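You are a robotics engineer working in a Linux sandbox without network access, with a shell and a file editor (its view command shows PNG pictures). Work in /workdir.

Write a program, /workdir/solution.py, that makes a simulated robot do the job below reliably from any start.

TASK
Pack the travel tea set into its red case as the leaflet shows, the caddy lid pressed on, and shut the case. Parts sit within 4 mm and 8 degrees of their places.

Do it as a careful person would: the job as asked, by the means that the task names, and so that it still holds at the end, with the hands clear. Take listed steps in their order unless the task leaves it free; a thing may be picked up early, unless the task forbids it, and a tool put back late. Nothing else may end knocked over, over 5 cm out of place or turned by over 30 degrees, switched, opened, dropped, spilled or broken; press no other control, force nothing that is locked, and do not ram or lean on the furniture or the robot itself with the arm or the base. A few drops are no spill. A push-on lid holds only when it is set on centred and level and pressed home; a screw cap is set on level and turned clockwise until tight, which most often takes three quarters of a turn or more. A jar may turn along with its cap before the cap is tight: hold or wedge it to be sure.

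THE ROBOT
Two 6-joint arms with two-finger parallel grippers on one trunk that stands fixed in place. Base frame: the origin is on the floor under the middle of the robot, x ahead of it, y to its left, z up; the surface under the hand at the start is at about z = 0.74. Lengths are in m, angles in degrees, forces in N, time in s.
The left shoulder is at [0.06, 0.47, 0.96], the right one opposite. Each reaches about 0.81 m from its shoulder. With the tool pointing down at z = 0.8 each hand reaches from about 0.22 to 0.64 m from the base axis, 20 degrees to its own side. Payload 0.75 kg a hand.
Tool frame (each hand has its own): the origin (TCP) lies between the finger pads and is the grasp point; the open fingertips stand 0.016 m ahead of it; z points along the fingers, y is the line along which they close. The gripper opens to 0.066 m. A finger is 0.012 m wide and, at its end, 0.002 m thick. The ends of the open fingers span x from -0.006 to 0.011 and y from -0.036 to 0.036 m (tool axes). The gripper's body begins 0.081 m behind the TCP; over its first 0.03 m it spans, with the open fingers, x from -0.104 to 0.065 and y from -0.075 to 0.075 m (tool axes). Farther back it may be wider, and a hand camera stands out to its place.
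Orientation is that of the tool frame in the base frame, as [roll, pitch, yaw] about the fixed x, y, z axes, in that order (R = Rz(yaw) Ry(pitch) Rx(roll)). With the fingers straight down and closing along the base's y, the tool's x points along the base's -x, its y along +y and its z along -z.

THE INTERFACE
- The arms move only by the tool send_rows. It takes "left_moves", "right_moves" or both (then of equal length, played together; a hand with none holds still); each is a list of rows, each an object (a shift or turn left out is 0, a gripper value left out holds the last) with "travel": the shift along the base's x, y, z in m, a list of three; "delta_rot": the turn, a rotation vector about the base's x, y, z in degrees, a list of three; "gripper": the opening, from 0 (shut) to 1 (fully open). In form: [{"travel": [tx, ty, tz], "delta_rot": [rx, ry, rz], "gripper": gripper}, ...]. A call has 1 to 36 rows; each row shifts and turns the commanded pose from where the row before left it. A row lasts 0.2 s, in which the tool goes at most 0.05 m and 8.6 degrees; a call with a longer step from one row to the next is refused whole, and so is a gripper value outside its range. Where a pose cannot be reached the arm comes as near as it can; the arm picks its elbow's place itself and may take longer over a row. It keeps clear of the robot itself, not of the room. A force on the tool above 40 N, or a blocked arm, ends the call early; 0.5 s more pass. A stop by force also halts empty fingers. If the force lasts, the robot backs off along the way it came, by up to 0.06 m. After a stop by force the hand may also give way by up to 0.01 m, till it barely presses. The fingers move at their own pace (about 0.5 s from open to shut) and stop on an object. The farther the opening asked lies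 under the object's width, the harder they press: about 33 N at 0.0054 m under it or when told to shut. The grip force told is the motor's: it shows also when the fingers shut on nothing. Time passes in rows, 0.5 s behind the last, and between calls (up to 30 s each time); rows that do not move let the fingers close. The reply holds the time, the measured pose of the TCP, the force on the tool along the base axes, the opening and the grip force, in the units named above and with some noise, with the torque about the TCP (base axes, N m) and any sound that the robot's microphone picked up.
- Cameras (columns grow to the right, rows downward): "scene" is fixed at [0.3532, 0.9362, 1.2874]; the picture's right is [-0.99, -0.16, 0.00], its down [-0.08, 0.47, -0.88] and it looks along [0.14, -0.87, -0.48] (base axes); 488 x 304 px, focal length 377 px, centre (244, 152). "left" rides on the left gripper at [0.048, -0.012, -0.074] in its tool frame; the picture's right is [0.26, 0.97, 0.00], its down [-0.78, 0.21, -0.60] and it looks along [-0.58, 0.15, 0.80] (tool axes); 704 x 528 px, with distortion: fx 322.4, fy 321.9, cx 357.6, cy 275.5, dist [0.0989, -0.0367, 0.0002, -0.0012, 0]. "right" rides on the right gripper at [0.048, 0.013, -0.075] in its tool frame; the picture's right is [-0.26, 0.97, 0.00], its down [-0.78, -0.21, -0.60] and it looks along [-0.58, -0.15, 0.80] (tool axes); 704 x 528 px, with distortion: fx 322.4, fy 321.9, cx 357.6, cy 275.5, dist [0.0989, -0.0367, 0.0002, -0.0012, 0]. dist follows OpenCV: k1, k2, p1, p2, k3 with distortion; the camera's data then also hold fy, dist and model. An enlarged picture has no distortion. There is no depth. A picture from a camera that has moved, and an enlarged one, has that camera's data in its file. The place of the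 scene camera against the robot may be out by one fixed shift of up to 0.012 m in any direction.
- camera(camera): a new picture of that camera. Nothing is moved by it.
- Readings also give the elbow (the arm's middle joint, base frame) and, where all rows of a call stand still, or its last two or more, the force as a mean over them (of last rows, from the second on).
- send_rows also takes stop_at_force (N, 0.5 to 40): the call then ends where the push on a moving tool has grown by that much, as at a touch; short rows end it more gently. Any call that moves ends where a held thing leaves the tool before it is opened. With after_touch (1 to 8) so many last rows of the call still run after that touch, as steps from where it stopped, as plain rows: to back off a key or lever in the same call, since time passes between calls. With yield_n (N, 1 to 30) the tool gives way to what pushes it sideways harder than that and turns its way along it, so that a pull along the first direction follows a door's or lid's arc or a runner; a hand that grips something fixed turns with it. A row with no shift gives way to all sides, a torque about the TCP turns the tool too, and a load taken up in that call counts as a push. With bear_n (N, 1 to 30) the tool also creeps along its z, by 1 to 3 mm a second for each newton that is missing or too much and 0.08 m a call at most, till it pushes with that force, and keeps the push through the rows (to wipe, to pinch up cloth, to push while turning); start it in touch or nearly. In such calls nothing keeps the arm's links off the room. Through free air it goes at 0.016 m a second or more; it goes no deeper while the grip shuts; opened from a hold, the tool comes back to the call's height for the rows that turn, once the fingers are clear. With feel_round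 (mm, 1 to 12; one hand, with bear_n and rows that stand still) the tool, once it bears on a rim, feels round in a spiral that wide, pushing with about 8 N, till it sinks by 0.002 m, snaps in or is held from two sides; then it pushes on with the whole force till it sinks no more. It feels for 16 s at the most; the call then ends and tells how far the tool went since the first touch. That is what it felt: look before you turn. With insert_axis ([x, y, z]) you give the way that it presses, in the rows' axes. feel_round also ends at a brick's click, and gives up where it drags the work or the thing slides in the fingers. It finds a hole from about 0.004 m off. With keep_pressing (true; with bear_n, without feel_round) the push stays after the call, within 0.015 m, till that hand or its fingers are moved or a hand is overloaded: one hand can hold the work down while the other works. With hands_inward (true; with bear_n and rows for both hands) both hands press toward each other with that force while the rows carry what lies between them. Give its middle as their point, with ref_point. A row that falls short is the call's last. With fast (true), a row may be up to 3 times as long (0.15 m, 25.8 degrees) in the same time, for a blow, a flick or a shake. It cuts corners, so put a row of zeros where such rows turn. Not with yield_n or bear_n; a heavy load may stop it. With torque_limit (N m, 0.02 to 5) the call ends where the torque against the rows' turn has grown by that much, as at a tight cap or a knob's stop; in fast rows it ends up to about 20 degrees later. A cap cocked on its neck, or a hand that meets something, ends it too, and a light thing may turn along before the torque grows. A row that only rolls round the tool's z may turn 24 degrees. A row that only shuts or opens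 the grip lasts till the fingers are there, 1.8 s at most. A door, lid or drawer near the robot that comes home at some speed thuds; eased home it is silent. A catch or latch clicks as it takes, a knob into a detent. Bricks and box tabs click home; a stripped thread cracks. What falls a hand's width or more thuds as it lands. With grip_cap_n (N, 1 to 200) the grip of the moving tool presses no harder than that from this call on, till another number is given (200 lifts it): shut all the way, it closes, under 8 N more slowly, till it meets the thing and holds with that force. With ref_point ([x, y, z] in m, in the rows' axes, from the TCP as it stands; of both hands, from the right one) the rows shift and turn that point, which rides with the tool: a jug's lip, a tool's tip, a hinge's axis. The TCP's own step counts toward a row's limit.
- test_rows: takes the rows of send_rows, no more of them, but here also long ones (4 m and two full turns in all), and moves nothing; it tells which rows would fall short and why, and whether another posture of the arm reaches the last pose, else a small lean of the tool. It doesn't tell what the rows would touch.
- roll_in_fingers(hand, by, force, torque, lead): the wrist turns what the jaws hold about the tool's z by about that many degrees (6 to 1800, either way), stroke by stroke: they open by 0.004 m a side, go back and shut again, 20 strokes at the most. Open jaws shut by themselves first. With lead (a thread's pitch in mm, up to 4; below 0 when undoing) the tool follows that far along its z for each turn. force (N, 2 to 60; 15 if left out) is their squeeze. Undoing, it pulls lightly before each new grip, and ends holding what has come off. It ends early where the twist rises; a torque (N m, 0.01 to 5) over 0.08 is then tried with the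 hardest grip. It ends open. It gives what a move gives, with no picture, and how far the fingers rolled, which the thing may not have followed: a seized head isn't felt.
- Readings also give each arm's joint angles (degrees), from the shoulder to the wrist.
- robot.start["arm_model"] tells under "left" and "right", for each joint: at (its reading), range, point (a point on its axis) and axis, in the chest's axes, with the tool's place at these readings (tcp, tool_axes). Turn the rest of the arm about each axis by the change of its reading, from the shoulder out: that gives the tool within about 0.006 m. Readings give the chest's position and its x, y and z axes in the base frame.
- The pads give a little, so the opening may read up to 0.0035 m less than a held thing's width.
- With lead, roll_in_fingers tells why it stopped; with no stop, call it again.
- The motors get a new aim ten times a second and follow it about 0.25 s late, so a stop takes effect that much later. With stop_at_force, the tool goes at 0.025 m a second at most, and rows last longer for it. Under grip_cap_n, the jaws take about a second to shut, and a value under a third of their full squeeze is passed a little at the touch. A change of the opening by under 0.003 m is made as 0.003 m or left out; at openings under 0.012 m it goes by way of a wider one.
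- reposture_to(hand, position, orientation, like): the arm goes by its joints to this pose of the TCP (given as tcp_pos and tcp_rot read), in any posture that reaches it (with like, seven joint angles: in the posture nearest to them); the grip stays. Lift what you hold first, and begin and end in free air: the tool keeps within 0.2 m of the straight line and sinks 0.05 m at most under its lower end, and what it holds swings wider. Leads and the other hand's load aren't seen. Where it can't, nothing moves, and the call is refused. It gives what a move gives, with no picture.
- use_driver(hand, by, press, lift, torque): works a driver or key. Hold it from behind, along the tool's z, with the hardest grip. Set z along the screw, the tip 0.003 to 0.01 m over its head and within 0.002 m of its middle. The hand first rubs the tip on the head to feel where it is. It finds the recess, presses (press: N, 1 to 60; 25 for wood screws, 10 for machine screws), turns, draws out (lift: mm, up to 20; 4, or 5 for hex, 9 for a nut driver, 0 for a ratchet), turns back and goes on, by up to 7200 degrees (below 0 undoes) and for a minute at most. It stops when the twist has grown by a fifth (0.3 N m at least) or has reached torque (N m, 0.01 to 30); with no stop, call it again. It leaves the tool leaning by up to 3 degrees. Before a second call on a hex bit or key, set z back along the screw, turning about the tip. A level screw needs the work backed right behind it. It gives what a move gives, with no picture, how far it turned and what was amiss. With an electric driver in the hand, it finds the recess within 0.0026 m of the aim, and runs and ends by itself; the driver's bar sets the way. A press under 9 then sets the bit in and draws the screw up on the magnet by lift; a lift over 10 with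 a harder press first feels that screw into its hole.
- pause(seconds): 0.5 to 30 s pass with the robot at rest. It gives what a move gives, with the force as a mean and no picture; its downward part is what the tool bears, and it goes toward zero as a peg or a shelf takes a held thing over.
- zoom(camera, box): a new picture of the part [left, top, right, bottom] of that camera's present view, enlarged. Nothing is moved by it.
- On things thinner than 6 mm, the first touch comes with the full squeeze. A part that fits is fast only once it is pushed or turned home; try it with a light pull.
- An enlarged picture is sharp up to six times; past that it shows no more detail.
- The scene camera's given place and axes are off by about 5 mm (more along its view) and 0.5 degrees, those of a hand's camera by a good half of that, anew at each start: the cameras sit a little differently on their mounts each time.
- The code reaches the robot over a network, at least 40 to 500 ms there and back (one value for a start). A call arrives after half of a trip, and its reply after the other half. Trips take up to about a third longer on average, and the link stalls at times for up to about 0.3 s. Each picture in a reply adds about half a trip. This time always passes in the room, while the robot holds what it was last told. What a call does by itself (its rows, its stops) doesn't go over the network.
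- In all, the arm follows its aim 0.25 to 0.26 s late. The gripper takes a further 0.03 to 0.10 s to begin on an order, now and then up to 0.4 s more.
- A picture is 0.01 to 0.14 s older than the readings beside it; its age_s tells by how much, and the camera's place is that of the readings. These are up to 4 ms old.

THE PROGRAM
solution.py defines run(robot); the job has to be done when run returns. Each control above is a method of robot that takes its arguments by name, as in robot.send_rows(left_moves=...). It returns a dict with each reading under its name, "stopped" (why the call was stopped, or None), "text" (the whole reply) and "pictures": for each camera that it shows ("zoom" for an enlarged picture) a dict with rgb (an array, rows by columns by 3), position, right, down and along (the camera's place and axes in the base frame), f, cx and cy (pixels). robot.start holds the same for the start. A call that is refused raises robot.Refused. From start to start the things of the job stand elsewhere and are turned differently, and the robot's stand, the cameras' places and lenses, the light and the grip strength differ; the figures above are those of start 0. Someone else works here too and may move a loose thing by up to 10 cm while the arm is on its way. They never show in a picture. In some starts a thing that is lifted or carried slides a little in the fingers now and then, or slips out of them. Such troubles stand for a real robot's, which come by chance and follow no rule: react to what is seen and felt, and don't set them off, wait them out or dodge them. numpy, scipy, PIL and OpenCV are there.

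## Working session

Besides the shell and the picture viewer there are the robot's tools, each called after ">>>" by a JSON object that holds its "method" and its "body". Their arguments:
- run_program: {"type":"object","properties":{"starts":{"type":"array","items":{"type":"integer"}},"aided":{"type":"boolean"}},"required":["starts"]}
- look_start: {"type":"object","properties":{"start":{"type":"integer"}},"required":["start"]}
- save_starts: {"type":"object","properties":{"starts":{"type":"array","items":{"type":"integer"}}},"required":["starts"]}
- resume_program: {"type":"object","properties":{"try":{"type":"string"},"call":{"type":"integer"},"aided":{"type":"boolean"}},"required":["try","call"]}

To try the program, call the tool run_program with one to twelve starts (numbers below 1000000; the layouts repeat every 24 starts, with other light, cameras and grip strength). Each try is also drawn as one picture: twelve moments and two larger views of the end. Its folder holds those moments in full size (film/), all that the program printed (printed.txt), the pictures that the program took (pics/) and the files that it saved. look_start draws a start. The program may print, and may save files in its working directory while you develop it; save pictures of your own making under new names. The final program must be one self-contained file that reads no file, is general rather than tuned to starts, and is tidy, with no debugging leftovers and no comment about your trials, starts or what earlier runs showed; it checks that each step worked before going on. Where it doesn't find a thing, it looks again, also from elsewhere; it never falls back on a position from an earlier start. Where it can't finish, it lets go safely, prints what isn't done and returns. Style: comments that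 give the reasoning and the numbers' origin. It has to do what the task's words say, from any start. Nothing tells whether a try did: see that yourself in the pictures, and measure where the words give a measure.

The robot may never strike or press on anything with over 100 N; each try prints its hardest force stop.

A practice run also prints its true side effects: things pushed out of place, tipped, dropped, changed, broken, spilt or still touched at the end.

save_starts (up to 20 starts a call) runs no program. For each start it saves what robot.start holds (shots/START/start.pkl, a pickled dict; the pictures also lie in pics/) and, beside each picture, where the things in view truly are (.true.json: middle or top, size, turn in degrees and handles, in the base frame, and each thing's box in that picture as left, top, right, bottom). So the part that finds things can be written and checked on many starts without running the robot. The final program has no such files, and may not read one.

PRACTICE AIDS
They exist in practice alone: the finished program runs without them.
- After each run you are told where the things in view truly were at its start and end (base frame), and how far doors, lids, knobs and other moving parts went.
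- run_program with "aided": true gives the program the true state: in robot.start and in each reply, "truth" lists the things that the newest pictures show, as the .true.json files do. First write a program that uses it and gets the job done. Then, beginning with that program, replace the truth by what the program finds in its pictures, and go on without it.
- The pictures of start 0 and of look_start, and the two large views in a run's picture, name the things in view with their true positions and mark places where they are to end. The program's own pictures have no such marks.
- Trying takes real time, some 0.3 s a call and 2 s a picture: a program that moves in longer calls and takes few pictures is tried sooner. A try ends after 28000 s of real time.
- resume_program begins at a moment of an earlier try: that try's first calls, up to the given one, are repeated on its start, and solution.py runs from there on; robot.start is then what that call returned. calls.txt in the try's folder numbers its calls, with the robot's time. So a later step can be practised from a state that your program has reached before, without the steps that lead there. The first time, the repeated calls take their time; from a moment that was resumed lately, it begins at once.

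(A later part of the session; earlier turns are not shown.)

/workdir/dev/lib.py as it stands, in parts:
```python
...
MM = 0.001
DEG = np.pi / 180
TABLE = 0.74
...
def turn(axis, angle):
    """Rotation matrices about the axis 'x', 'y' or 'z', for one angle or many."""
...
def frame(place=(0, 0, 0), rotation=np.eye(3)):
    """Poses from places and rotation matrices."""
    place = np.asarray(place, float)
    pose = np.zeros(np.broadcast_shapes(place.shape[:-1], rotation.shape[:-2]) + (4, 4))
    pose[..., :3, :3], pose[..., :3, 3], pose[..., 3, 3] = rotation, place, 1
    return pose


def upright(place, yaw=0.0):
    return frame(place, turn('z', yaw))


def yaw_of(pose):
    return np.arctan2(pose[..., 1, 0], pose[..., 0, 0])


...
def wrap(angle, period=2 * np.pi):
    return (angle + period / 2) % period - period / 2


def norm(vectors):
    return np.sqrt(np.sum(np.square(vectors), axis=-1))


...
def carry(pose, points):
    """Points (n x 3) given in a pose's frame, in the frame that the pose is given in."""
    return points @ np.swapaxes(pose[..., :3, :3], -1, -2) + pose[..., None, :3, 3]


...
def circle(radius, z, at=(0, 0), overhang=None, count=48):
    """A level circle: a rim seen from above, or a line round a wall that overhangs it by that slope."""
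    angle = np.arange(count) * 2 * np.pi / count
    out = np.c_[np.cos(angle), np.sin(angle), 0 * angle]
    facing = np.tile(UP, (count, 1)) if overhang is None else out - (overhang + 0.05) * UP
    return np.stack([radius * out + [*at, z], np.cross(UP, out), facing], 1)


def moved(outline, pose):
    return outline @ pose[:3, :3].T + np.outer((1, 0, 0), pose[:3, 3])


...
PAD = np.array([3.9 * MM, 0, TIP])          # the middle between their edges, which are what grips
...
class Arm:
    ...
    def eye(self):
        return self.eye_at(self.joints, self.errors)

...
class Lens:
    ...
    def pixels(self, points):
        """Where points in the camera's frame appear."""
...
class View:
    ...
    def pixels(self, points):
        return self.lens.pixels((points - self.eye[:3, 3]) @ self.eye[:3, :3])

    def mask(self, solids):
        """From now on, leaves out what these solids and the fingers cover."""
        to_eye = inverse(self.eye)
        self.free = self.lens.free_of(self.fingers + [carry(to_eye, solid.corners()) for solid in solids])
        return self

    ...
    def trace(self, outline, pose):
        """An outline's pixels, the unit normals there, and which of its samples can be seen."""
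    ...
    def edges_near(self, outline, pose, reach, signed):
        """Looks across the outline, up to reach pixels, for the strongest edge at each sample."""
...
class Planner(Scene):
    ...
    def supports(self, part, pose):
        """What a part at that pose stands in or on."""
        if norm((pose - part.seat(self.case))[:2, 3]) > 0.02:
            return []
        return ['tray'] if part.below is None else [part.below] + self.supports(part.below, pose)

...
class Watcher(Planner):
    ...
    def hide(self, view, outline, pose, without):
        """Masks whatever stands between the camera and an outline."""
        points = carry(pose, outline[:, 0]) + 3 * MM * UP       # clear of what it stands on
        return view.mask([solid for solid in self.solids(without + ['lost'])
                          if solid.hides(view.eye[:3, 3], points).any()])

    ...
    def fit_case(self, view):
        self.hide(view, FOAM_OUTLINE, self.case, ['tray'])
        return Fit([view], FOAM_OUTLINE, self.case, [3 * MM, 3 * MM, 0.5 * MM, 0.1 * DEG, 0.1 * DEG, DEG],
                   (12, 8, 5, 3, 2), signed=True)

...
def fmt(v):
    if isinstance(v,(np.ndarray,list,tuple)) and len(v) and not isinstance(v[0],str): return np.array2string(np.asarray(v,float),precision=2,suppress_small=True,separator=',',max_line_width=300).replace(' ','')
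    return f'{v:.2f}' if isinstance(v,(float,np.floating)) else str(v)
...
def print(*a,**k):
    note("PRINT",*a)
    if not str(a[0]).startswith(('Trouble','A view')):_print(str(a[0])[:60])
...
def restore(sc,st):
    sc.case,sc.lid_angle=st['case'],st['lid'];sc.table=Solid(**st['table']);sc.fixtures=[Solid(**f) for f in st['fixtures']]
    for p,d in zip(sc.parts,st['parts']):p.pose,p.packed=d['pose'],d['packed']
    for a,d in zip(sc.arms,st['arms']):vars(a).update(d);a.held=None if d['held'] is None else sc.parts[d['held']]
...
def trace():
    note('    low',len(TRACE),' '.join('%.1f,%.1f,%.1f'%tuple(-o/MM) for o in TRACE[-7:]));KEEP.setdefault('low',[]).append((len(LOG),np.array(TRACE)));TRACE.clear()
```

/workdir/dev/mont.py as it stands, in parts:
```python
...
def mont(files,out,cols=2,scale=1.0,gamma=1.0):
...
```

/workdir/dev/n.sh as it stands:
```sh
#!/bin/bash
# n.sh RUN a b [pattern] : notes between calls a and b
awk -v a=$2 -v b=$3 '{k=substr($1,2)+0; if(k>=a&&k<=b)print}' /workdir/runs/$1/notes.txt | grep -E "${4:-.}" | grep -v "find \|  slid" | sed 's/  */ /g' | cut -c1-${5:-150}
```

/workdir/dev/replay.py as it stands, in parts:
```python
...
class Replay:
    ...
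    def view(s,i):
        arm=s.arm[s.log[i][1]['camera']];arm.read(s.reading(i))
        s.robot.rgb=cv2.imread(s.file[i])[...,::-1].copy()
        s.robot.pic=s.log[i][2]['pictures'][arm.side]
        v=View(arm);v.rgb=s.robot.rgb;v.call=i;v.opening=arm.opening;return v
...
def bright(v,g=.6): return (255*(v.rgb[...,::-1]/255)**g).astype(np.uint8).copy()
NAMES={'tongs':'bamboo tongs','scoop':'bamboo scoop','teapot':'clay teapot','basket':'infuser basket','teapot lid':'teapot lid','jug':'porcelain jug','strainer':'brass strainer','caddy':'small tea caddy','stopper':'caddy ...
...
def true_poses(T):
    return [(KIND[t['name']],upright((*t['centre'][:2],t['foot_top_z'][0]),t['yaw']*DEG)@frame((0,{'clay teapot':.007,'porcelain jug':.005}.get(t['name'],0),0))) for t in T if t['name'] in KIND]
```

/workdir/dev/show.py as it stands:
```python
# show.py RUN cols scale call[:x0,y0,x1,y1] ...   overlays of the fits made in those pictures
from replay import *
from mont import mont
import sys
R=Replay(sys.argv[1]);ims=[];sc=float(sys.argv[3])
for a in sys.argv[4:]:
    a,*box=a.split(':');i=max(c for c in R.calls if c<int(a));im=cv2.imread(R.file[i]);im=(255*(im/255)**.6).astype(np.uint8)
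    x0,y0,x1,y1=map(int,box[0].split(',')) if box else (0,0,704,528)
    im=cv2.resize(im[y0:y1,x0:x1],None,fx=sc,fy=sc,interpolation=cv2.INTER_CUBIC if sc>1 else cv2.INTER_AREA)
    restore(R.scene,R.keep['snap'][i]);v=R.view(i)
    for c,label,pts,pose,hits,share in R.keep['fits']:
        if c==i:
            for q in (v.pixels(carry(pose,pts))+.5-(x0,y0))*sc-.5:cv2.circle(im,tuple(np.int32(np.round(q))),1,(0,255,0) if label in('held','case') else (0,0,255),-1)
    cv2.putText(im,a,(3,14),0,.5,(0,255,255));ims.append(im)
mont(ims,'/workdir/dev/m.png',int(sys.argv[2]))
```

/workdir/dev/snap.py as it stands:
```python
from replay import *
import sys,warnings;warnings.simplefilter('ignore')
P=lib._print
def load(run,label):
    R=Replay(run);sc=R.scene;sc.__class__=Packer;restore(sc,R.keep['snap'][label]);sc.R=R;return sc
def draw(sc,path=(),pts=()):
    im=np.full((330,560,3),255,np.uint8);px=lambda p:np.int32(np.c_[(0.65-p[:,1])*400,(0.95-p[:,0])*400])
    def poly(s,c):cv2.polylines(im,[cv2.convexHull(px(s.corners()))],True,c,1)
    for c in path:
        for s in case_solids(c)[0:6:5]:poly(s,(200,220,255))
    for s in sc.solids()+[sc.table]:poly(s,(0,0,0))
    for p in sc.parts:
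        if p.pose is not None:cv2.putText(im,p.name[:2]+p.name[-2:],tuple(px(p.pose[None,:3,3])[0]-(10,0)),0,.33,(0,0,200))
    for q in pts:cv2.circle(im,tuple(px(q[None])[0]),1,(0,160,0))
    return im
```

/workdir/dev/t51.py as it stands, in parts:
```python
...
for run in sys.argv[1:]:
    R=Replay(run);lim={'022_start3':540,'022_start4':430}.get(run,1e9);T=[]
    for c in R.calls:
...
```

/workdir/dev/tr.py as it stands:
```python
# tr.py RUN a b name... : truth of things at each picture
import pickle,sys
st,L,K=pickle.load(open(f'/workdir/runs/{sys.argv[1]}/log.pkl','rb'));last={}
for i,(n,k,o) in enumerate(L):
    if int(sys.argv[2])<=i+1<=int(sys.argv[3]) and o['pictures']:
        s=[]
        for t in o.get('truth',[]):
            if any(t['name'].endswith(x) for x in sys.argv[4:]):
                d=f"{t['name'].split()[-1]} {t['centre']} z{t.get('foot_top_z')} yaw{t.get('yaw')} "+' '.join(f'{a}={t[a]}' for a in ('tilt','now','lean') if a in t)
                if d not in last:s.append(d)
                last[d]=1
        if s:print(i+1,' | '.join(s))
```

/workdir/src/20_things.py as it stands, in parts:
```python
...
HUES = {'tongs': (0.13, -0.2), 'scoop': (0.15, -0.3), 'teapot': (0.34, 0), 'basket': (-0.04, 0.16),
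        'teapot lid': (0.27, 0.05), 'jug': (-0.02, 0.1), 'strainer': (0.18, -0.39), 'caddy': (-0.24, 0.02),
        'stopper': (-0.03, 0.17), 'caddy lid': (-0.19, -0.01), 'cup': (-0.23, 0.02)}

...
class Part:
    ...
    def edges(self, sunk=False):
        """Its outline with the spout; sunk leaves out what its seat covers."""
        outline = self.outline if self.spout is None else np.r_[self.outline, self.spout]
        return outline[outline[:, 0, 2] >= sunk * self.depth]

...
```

View /workdir/runs/024_start0/film.png

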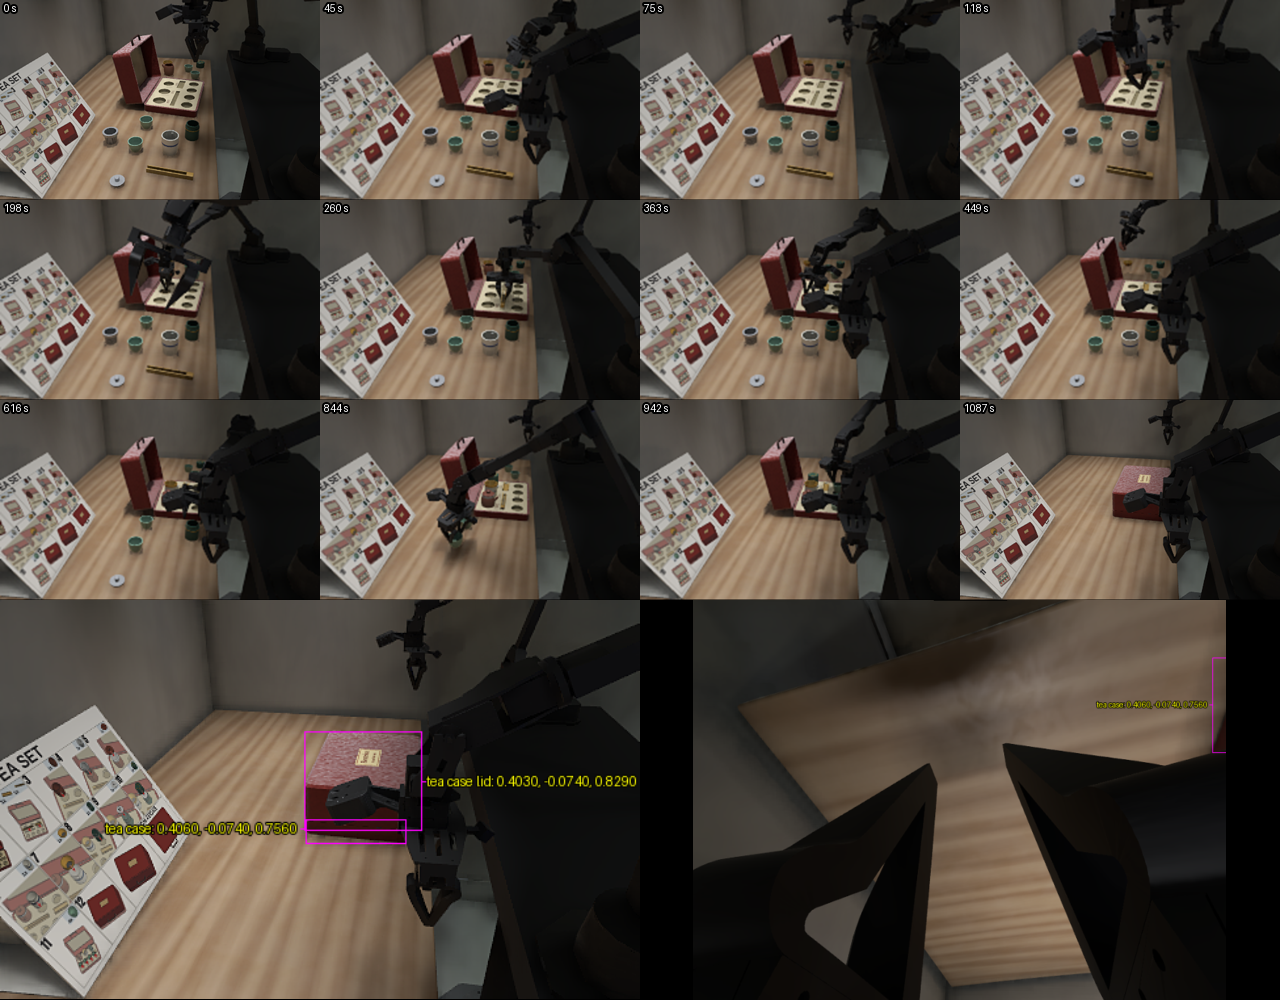

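```bash
cd /workdir/dev && cat mont.py; cat > t55.py <<'EOF'
# collect teapot/jug close views with truth
from snap import *
D=[]
for run in sys.argv[1:]:
    R=Replay(run)
    for c,label,pts,pose,hits,share in R.keep['fits']:
        st=R.keep['snap'][c];held=[a['held'] for a in st['arms'] if a['held'] is not None]
        for idx,name in ((2,'teapot'),(5,'jug')):
            if label==name or (label=='held' and held==[idx]):
                if any(d['run']==run and d['call']==c and d['name']==name for d in D):continue
                tt=[t for t in R.log[c][2].get('truth',[]) if t['name']==NAMES[name]]
                if not tt:continue
                D.append(dict(run=run,call=c,name=name,label=label,true=true_poses(tt)[0][1],t=tt[0],fit=pose,share=share))
pickle.dump(D,open('spout.pkl','wb'))
import collections
for d in D:
    if d['name']=='teapot':P(d['run'][4:],d['call']+1,d['label'][:4],d['t']['yaw'],'' if d['label']=='held' else round(wrap(yaw_of(d['fit'])-yaw_of(d['true']))/DEG),end=' | ')
EOF
python3 t55.py 022_start{1,3,4,7,9,14} 023_start{0,5,6,8,10,12}
```

```text
import cv2,numpy as np,sys
def mont(files,out,cols=2,scale=1.0,gamma=1.0):
    ims=[cv2.imread(f) if isinstance(f,str) else f for f in files]
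    h=max(i.shape[0] for i in ims);w=max(i.shape[1] for i in ims)
    T=[]
    for f,i in zip(files,ims):
        t=np.zeros((h,w,3),np.uint8);t[:i.shape[0],:i.shape[1]]=i
        if gamma!=1:t=(255*(t/255.)**gamma).astype(np.uint8)
        t=cv2.resize(t,None,fx=scale,fy=scale,interpolation=cv2.INTER_AREA if scale<1 else cv2.INTER_CUBIC)
        if isinstance(f,str):cv2.putText(t,f.split('/')[-1],(3,12),0,.45,(0,255,255))
        T.append(t)
    while len(T)%cols:T.append(np.zeros_like(T[0]))
    cv2.imwrite(out,np.vstack([np.hstack(T[i:i+cols]) for i in range(0,len(T),cols)]))
if __name__=='__main__':
    mont(sys.argv[4:],'/workdir/dev/m.png',int(sys.argv[1]),float(sys.argv[2]),float(sys.argv[3]))
start3 256 teap 130.0 -1 | start3 268 teap 130.0 2 | start3 279 teap 130.0 2 | start3 282 held 130.0  | start3 285 held -87.0  | start3 302 held -88.0  | start3 315 teap -87.0 1 | start3 332 teap -87.0 0 | start4 164 teap -164.0 2 | start4 173 teap -164.0 3 | start4 176 held -164.0  | start4 179 held -91.0  | start4 204 teap -93.0 2 | start4 220 teap -93.0 2 | start4 235 teap -93.0 1 | start7 144 teap 157.0 0 | start9 178 teap -32.0 9 | start9 188 teap -32.0 2 | start9 191 held -32.0  | start9 193 held -91.0  | start9 216 teap -90.0 2 | start9 233 teap -90.0 1 | start14 76 teap 45.0 0 | start14 85 teap 45.0 1 | start14 88 held 45.0  | start14 91 held 35.0  | start14 105 teap 35.0 0 | start0 172 teap 83.0 0 | start0 181 teap 83.0 0 | start0 184 held 83.0  | start0 187 held -90.0  | start0 201 teap -90.0 0 | start0 218 teap -90.0 1 | start5 78 teap -20.0 -2 | start5 88 teap -20.0 -4 | start5 91 held -20.0  | start5 93 held -52.0  | start5 106 teap -51.0 -12 | start5 233 teap -51.0 0 | start5 243 teap -51.0 -9 | start5 246 held -51.0  | start5 249 held -80.0  | start5 271 teap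 -79.0 -11 | start5 287 teap -79.0 -11 | start6 301 teap -26.0 2 | start6 311 teap -26.0 4 | start6 314 held -26.0  | start6 316 held -94.0  | start6 328 held -93.0  | start6 338 held -92.0  | start6 348 held -91.0  | start6 358 held -91.0  | start6 370 held -91.0  | start6 382 held -93.0  | start6 396 held -92.0  | start6 418 teap -98.0 11 | start6 435 teap -98.0 11 | start6 446 teap -98.0 13 | start8 272 teap 101.0 -3 | start8 281 teap 101.0 1 | start8 284 held 101.0  | start8 287 held -77.0  | start8 307 teap -77.0 2 | start8 322 teap -77.0 3 | start10 195 teap 100.0 2 | start10 204 teap 100.0 3 | start10 207 held 100.0  | start10 210 held -91.0  | start10 225 teap -92.0 1 | start10 241 teap -92.0 1 | start10 252 teap -92.0 -1 | start12 217 teap 175.0 12 | start12 226 teap 175.0 13 | start12 229 held 175.0  | start12 231 held -100.0  | start12 250 teap -101.0 10 | start12 265 teap -101.0 9 | start12 276 teap -101.0 9 | start12 287 teap -101.0 10 | 
```

```bash
cd /workdir/dev && cat > sp.py <<'EOF'
from snap import *
from mont import mont
import functools,copy
D=pickle.load(open('/workdir/dev/spout.pkl','rb'))
RR=functools.cache(Replay)
def get(d):
    R=RR(d['run']);sc=R.scene;sc.__class__=Packer;restore(sc,R.keep['snap'][d['call']]);v=R.view(d['call'])
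    part=next(p for p in sc.parts if p.name==d['name'])
    pose=d['fit']
    if d['label']=='held':pose=pose@frame(-PAD)@v.arm.hold
    est=pose
    pose=pose@upright((0,0,0),wrap(yaw_of(d['true'])-yaw_of(pose)))
    return sc,v,part,pose,est
def crop(v,pose,size=200,half=.055,at=(0,-.01,.045),outs=()):
    c=carry(pose,np.array([at]));px=v.pixels(c)[0];r=half*322/norm(c[0]-v.eye[:3,3]);s=size/2/r
    M=np.array([[s,0,size/2-s*px[0]],[0,s,size/2-s*px[1]]]);im=cv2.warpAffine(bright(v),M,(size,size),flags=cv2.INTER_CUBIC)
    for pts,col in outs:
        for q in v.pixels(pts)*s+M[:,2]:cv2.circle(im,tuple(np.int32(np.round(q))),0 if size<250 else 1,col,-1)
    return im
EOF
cat > t56.py <<'EOF'
from sp import *
ims=[]
for d in [d for d in D if d['name']=='teapot'][::2][:35]:
    sc,v,part,pose,est=get(d);im=crop(v,pose,200,.045);cv2.putText(im,f"{d['run'][9:]}:{d['call']+1}",(2,12),0,.4,(0,255,255));ims.append(im)
mont(ims,'m.png',7)
EOF
python3 t56.py
```

```text
(no output)
```

View /workdir/dev/m.png

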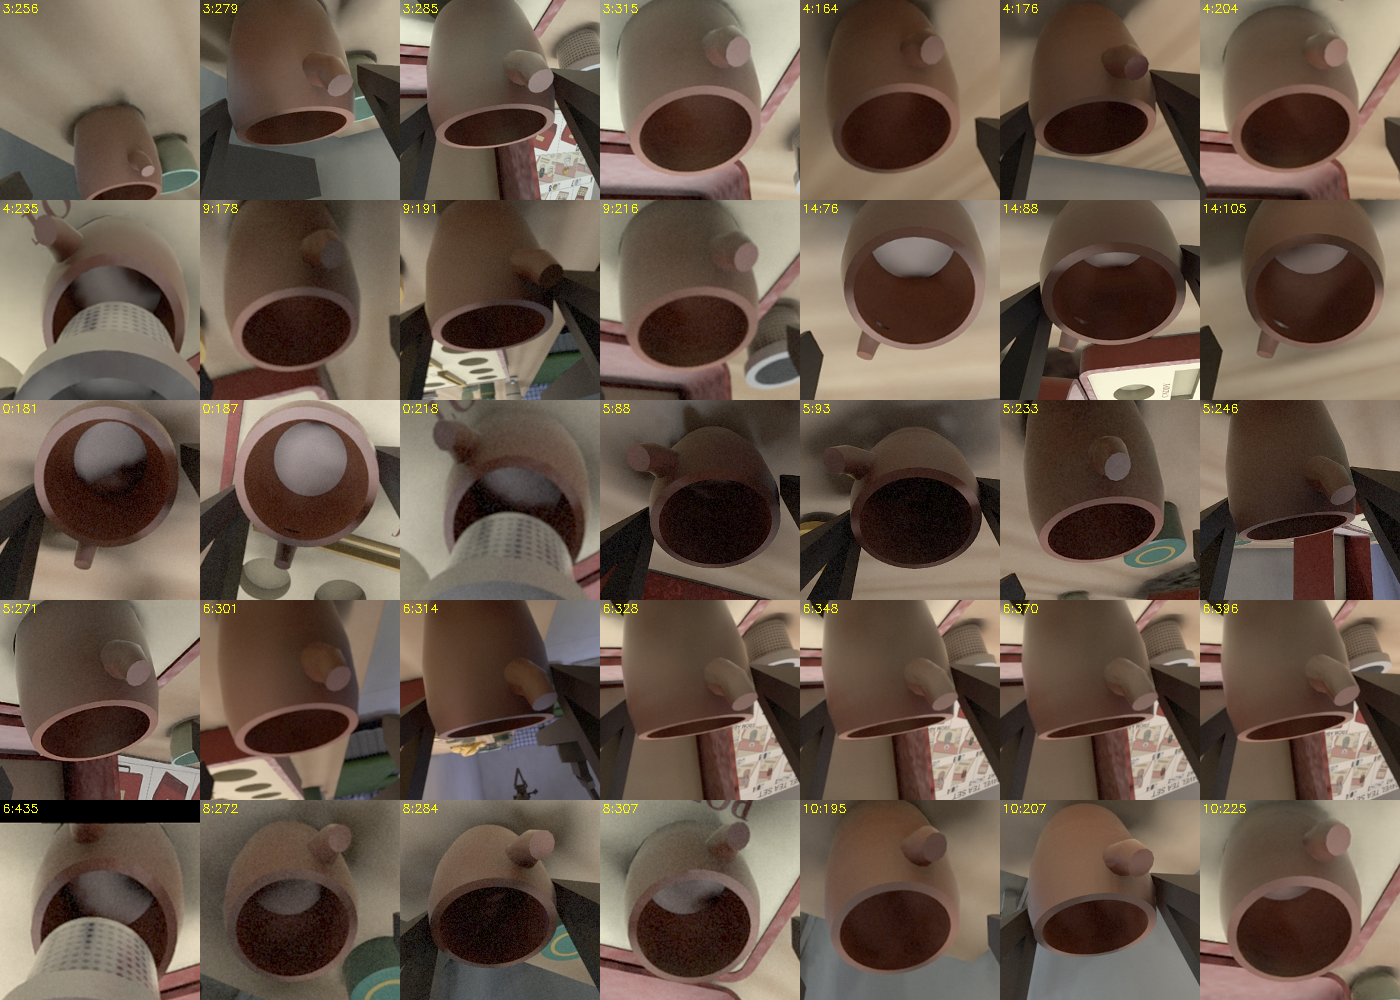

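```bash
cd /workdir/dev && cat > t57.py <<'EOF'
from sp import *
ims=[]
for d in [d for d in D if d['name']=='teapot' and (d['run'][9:],d['call']+1) in (('3',315),('3',279),('4',204),('14',76),('0',181),('5',233),('8',307),('10',195),('10',225),('4',235),('5',88),('9',216))]:
    sc,v,part,pose,est=get(d);o=part.edges();im=crop(v,pose,350,.05,outs=[(carry(pose,o[:,0])[v.trace(o,pose)[2]],(0,255,0))]);cv2.putText(im,f"{d['run'][9:]}:{d['call']+1}",(2,12),0,.4,(0,255,255));ims.append(im)
P(d['t'])
mont(ims,'m.png',4)
EOF
python3 t57.py
```

```text
{'name': 'clay teapot', 'centre': [0.514, -0.011, 0.783], 'size': [0.06, 0.074, 0.059], 'yaw': -92.0, 'tilt': 0, 'foot_top_z': [0.754, 0.813]}
```

View /workdir/dev/m.png

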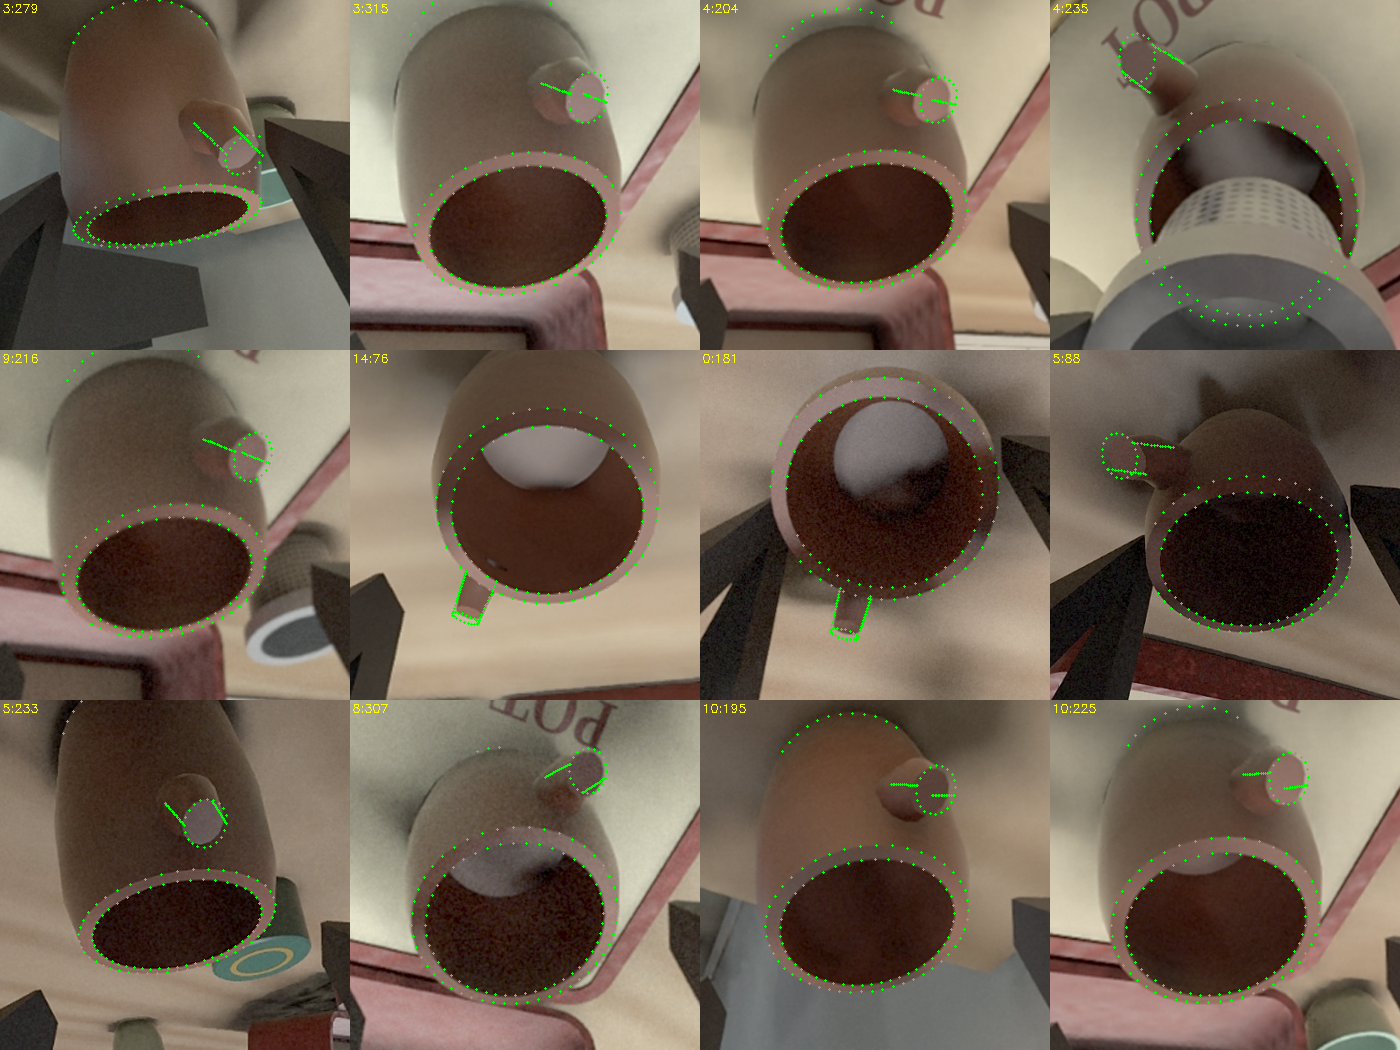

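```bash
cd /workdir/dev && cat > t58.py <<'EOF'
from sp import *
name=sys.argv[1]
V=[]
for d in D:
    if d['name']==name and d['label']==name and d['share']>.35:
        sc,v,part,pose,est=get(d)
        if v.arm.held:continue
        sunk=d['true'][2,3]>.745
        z=sc.case[2,3]-16*MM if sunk else TABLE
        if sunk:z=sc.fit_case(v).pose[2,3]-16*MM
        v.mask([]);V.append([v,upright((*pose[:2,3],z),yaw_of(pose)),sunk])
def out(p):
    ro,ri,z,rf,reach,ze,slope,re=p
    end=frame((0,-reach*MM,ze*MM),turn('x',(90-slope)*DEG))
    return np.concatenate([circle(ro*MM,z*MM),circle(ri*MM,z*MM),circle(rf*MM,0,overhang=.25),moved(circle(re*MM,0,count=24),end)])
p=np.array({'teapot':[27.1,23.5,56,25.3,40.3,56.5,58,3.6],'jug':[28,25,66,25,34.5,64,50,4.5]}[name]);X=np.zeros((len(V),4))
def poses(X):return [q@upright(x[:3]*MM,x[3]*DEG) for (v,q,s),x in zip(V,X)]
for reach in (6,4,3,2,2):
    o=out(p);E=[]
    for (v,_,s),q in zip(V,poses(X)):
        at,n,f,seen=v.edges_near(o,q,reach,False);f&=~(s&(o[:,0,2]<.01));E.append((at,n,f))
    def res(x,split=False):
        o=out(x[:8]);XX=x[8:].reshape(-1,4)
        r=[np.sum((v.pixels(carry(q,o[:,0]))-at)*n,1)*f for (v,_,s),q,(at,n,f) in zip(V,poses(XX),E)]
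        if split:return np.array(r)
        return np.concatenate(r+[XX[:,2]/.1,XX[:,3]/.5])
    s=least_squares(res,np.r_[p,X.ravel()],loss='cauchy',f_scale=reach/3,max_nfev=12);p=s.x[:8];X=s.x[8:].reshape(-1,4)
    P(reach,fmt(p),fmt(X.mean(0)),fmt(X.std(0)))
r=res(s.x,True);F=np.array([e[2] for e in E])
for k,(a,b) in enumerate(((0,48),(48,96),(96,144),(144,168))):P(k,F[:,a:b].mean().round(2),np.median(np.abs(r[:,a:b][F[:,a:b]])).round(2))
EOF
python3 t58.py teapot; python3 t58.py jug
```

```text
6 [27.06,23.56,57.3,25.19,39.41,56.5,63.39,3.82] [0.02,0.07,0.02,0.08] [0.43,0.69,0.2,0.35]
4 [27.18,23.61,57.4,25.22,39.28,56.38,66.29,3.88] [0.02,0.07,-0.01,0.09] [0.44,0.75,0.24,0.36]
3 [27.2,23.62,57.37,25.24,39.29,56.34,66.41,3.87] [0.02,0.09,-0.01,0.09] [0.45,0.76,0.27,0.36]
2 [27.24,23.67,57.17,25.42,39.36,56.14,66.42,3.87] [-0.01,0.18,0.04,0.09] [0.46,0.8,0.32,0.37]
2 [27.25,23.68,57.13,25.46,39.38,56.1,66.43,3.87] [-0.01,0.19,0.06,0.09] [0.47,0.81,0.33,0.37]
0 0.93 0.17
1 0.98 0.11
2 0.11 0.35
3 0.91 0.14
6 [28.02,24.93,65.82,24.8,34.08,63.83,54.35,4.39] [-0.02,-0.03,-0.02,-0.19] [0.08,0.21,0.24,0.46]
4 [28.18,25.02,65.51,25.15,34.21,63.47,54.9,4.4] [0.06,0.27,0.01,-0.19] [0.12,0.22,0.29,0.48]
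3 [28.2,25.03,65.45,25.2,34.23,63.39,54.97,4.39] [0.07,0.3,0.05,-0.19] [0.13,0.21,0.31,0.49]
2 [28.24,25.07,65.31,25.34,34.28,63.25,55.02,4.4] [0.1,0.41,0.06,-0.19] [0.16,0.25,0.35,0.51]
2 [28.24,25.07,65.29,25.35,34.29,63.23,55.02,4.4] [0.1,0.41,0.08,-0.19] [0.16,0.25,0.34,0.51]
0 0.95 0.13
1 0.97 0.09
2 0.09 0.26
3 0.99 0.12
```

```bash
cd /workdir/dev && cat > t59.py <<'EOF'
# refit the rings of round parts on close views
from snap import *
import functools,re
RINGS={'basket':[(27, 45), (20.4, 45), (26.5, 34, 0), (20, 0, 0.25)],'teapot lid':[(26, 9), (8.5, 22.5), (25.8, 7.5, 0)],
'strainer':[(29, 24), (26, 24), (28.8, 12.5, 0)],'caddy':[(21.5, 60), (19.4, 60), (25, 48, 0), (25.1, 43, 0), (25.1, 39.7, 0), (25, 0, 0)],
'stopper':[(21.5, 9), (6, 21), (7, 9, 0), (21.4, 7.5, 0)],'caddy lid':[(25.2, 30.7), (16, 32), (13, 32), (25.2, 0, 0)],'cup':[(25, 36), (22.5, 36)]}
V={k:[] for k in RINGS}
for run in sys.argv[1:]:
    R=Replay(run);sc=R.scene;sc.__class__=Packer;done=set();lim=min(R.keep['marks'].get('inspect',1e9),{'022_start3':540,'022_start4':430}.get(run,1e9))
    for c,label,pts,pose,hits,share in R.keep['fits']:
        k=label.rstrip(' 1234')
        if k not in V or share<.4 or (c,label) in done or c>lim:continue
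        done.add((c,label));restore(sc,R.keep['snap'][c]);v=R.view(c)
        if v.arm.held or norm(v.eye[:3,3]-pose[:3,3])>.19:continue
        tt=[t for t in R.log[c][2]['truth'] if t['name']==NAMES[k] and norm(np.array(t['centre'][:2])-pose[:2,3])<.012]
        if not tt or tt[0]['tilt']>1:continue
        part=next(p for p in sc.parts if p.name==label);sunk=pose[2,3]>.748
        z=TABLE
        if sunk:
            q=part;z=sc.fit_case(v).pose[2,3]
            while q:z+=q.offset[2,3];q=q.below
            if abs(tt[0]['foot_top_z'][0]-z)>.0015:continue
        sc.hide(v,part.outline,pose,[part]+sc.supports(part,pose))
        V[k].append([v,upright((*pose[:2,3],z)),sunk*part.depth])
for k,W in V.items():
    W=W[::1+len(W)//40]
    def out(p):return np.concatenate([circle(r*MM,z*MM,(0,0),*ring[2:]) for (r,z),ring in zip(p.reshape(-1,2),RINGS[k])])
    p0=np.array([r[:2] for r in RINGS[k]],float).ravel();p=p0;m=len(p);X=np.zeros((len(W),3))
    def poses(X):return [q@frame(x*MM) for (v,q,s),x in zip(W,X)]
    for reach in (4,3,3):
        o=out(p);E=[]
        for (v,_,s),q in zip(W,poses(X)):
            at,n,f,seen=v.edges_near(o,q,reach,False);f&=o[:,0,2]>=s-MM;E.append((at,n,f,seen&(o[:,0,2]>=s-MM)))
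        def res(x,split=False):
            o=out(x[:m]);XX=x[m:].reshape(-1,3)
            r=[np.sum((v.pixels(carry(q,o[:,0]))-at)*n,1)*f for (v,_,s),q,(at,n,f,_) in zip(W,poses(XX),E)]
            if split:return np.array(r)
            return np.concatenate(r+[XX[:,2]/.05,(x[:m]-p0)/.5])
        s=least_squares(res,np.r_[p,X.ravel()],loss='soft_l1',f_scale=.5,max_nfev=12);p=s.x[:m];X=s.x[m:].reshape(-1,3)
    r=res(s.x,True);F=np.array([e[2] for e in E]);S=np.array([e[3] for e in E])
    P(k,len(W),sum(w[2]>0 for w in W),[(tuple(a.round(1).tolist()),round(float(((np.abs(r[:,48*j:48*j+48])<.9)&F[:,48*j:48*j+48]).sum()/max(S[:,48*j:48*j+48].sum(),1)),2)) for j,a in enumerate(p.reshape(-1,2))])
EOF
time python3 t59.py 022_start{3,4,9} 023_start{0,5,6,8,10,12}
```

```text
basket 22 4 [((27.1, 45.1), 0.97), ((20.5, 45.0), 0.97), ((27.0, 35.8), 0.84), ((19.8, 1.4), 0.98)]
teapot lid 36 18 [((26.4, 8.5), 0.76), ((8.6, 21.8), 0.83), ((25.9, 5.9), 0.49)]
strainer 20 2 [((29.0, 23.9), 0.93), ((25.9, 24.0), 0.91), ((29.0, 13.8), 0.94)]
caddy 32 9 [((19.9, 59.6), 0.48), ((19.6, 59.4), 0.82), ((25.4, 47.2), 0.8), ((25.5, 42.8), 0.89), ((25.5, 39.5), 0.8), ((25.1, -0.4), 0.86)]
stopper 34 6 [((21.5, 9.1), 0.96), ((6.0, 21.3), 0.66), ((6.9, 9.1), 0.83), ((21.5, 9.1), 0.99)]
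caddy lid 27 13 [((25.3, 30.8), 0.91), ((16.1, 32.2), 1.0), ((12.9, 32.2), 1.0), ((25.3, -0.2), 0.85)]
cup 32 12 [((24.9, 36.1), 0.77), ((22.4, 36.2), 0.92)]
real	1m15.356s
user	1m22.654s
sys	0m2.477s
```

```bash
cd /workdir && for a in "5 394" "6 577" "8 503" "10 418"; do set -- $a; bash dev/n.sh 023_start$1 $(($2-12)) $2 "see|hue|plan|PRINT"; echo; done; bash dev/n.sh 023_start0 703 703
```

```text
[392] see case 40/40 [-0.4,-0.1,-0.,-0.,-0.,-0.] 
[392] see jug 139/166 [-0.4,-0.9,-0.,-0.,-0.,0.4] 
[392] plan strainer right cost=0.27 direct=0.27 grip=[0.,20.,0.] via=None
[394] see strainer 14/115 [6.4,-3.4,-0.1,-0.,-0.,0.] 
[394] hue 0.34 
[394] PRINT Trouble: the strainer is not where it was 

[577] see case 23/23 [0.8,-0.1,-0.2,-0.,-0.,0.1] 
[577] see strainer 50/114 [0.,-1.6,-0.,-0.1,0.1,150.] 
[577] hue 0.12 
[577] PRINT Trouble: the strainer is not where it was 

[493] see case 22/22 [0.9,0.1,-0.1,0.,-0.,-0.3] 
[493] see strainer 46/115 [1.3,-2.9,-0.,-0.1,0.1,149.9] 
[493] see strainer 63/115 [4.,-1.7,1.2,-5.4,-0.7,149.9] 
[493] plan strainer right cost=0.01 direct=0.01 grip=[0.,10.,0.] via=None
[495] see strainer 98/113 [-0.,-1.7,-0.,-0.,0.,143.3] 
[503] see strainer 46/106 [0.8,-1.9,-0.,-0.,0.1,143.4] 
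[503] hue 0.07 
[503] PRINT Trouble: the strainer is not where it was 

[418] see case 31/31 [0.,-0.,-0.,-0.,-0.,-0.] 
[418] see strainer 49/114 [0.9,-0.8,-0.,-0.,-0.,122.] 
[418] hue 0.12 
[418] PRINT Trouble: the strainer is not where it was 

[703] see tongs 317/473 [1.5,0.2,0.,0.,0.,-0.2] 
[703] see scoop 232/297 [0.7,-0.2,0.,-0.,-0.,0.4] 
[703] see teapot lid 107/293 [0.1,-2.8,-0.,0.,-0.,-30.] 
[703] hue 0.03 
[703] PRINT Trouble: the teapot lid is not where it was 
```

```bash
cd /workdir/dev && for a in "5 390 400" "6 570 590" "8 490 505" "10 415 425"; do set -- $a; python3 tr.py 023_start$1 $2 $3 strainer jug; echo; done; python3 show.py 023_start6 1 1.3 577:150,80,560,400; cp m.png /tmp/a.png; python3 show.py 023_start10 1 1.3 418:150,80,560,400; cp m.png /tmp/b.png; python3 show.py 023_start8 1 1.3 503:150,80,560,400; cp m.png /tmp/c.png;  python3 show.py 023_start0 1 0.76 699; cp m.png /tmp/d.png; python3 mont.py 2 1 1 /tmp/a.png /tmp/b.png /tmp/c.png /tmp/d.png
```

```text
392 jug [0.471, 0.009, 0.787] z[0.754, 0.821] yaw-89.0 tilt=0 | strainer [0.552, -0.479, 0.752] z[0.74, 0.764] yaw-153.0 tilt=0
394 strainer [0.512, -0.55, 0.752] z[0.74, 0.764] yaw-152.0 tilt=0

577 jug [0.515, 0.002, 0.787] z[0.754, 0.821] yaw-88.0 tilt=0 | strainer [0.521, 0.002, 0.818] z[0.806, 0.83] yaw-19.0 tilt=0

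493 jug [0.495, -0.111, 0.787] z[0.754, 0.821] yaw-75.0 tilt=0 | strainer [0.5, -0.11, 0.818] z[0.806, 0.83] yaw97.0 tilt=0

418 jug [0.519, -0.102, 0.787] z[0.754, 0.821] yaw-88.0 tilt=0 | strainer [0.525, -0.102, 0.818] z[0.806, 0.83] yaw37.0 tilt=0
```

View /workdir/dev/m.png

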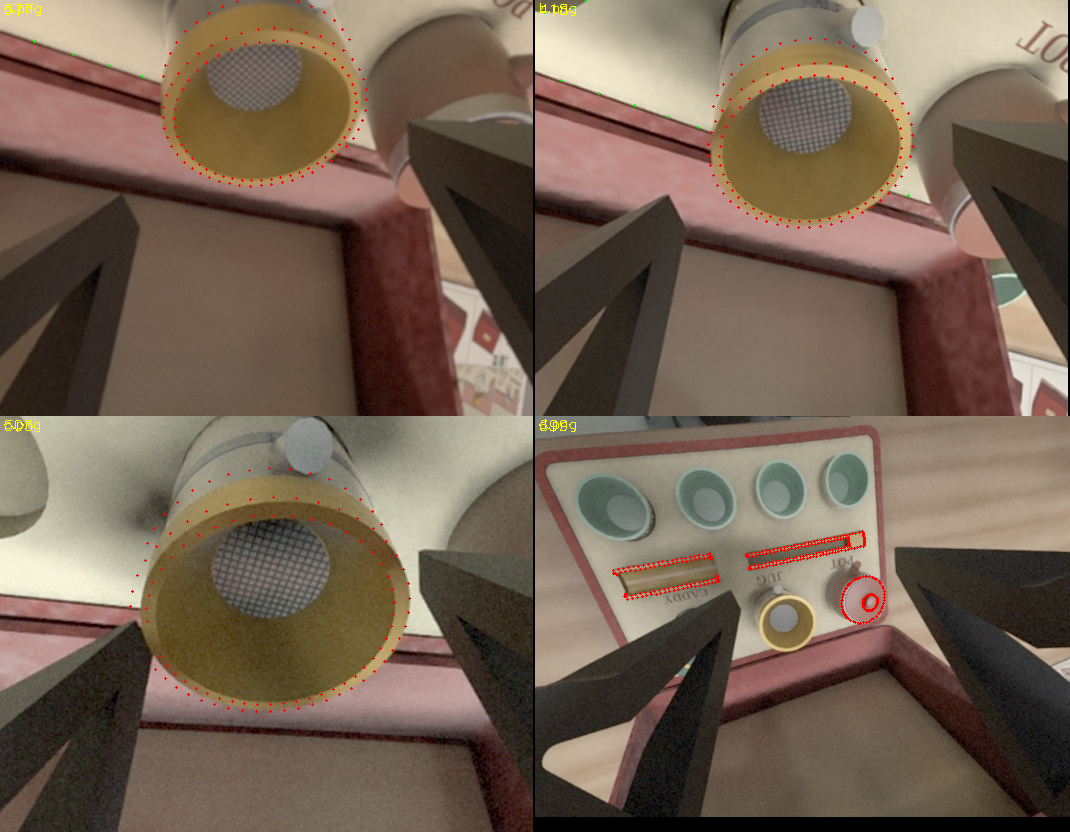

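```bash
cd /workdir/dev && cat > t60.py <<'EOF'
import pickle,sys,collections
C=collections.defaultdict(collections.Counter)
for r in sys.argv[1:]:
    st,L,K=pickle.load(open(f'/workdir/runs/{r}/log.pkl','rb'));S=set()
    for n,k,o in L[K['marks']['pack cup 1']:]+L[K['marks']['pack caddy lid']-2:K['marks']['pack caddy lid']]:
        for t in o.get('truth',[]):
            if t['foot_top_z'][0]>.745 and t['foot_top_z'][0]<.816 and 'case' not in t['name'] and 'cup' not in t['name']:S.add((t['name'],tuple(t['foot_top_z']),t.get('tilt')))
    for s in S:C[s[0]][s[1:]]+=1
for k in C:print(k,dict(C[k]))
EOF
python3 t60.py 023_start{0,5,6,8,10,12}
```

```text
Traceback (most recent call last):
  File "/workdir/dev/t60.py", line 7, in <module>
    if t['foot_top_z'][0]>.745 and t['foot_top_z'][0]<.816 and 'case' not in t['name'] and 'cup' not in t['name']:S.add((t['name'],tuple(t['foot_top_z']),t.get('tilt')))
       ~^^^^^^^^^^^^^^
KeyError: 'foot_top_z'
```

```bash
cd /workdir/dev && sed -i "s/if t\['foot_top_z'\]\[0\]>.745/if 'foot_top_z' in t and t['foot_top_z'][0]>.745/" t60.py && python3 t60.py 023_start{0,5,6,8,10,12}
```

```text
bamboo scoop {((0.763, 0.779), 0): 6}
porcelain jug {((0.754, 0.821), 0): 6}
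infuser basket {((0.776, 0.821), 0): 6}
teapot lid {((0.814, 0.838), 0): 6}
brass strainer {((0.806, 0.83), 0): 6}
bamboo tongs {((0.763, 0.779), 0): 6}
caddy stopper {((0.807, 0.828), 0): 6}
clay teapot {((0.754, 0.813), 0): 6}
caddy lid {((0.802, 0.834), 0): 6}
small tea caddy {((0.754, 0.814), 0): 6}
```

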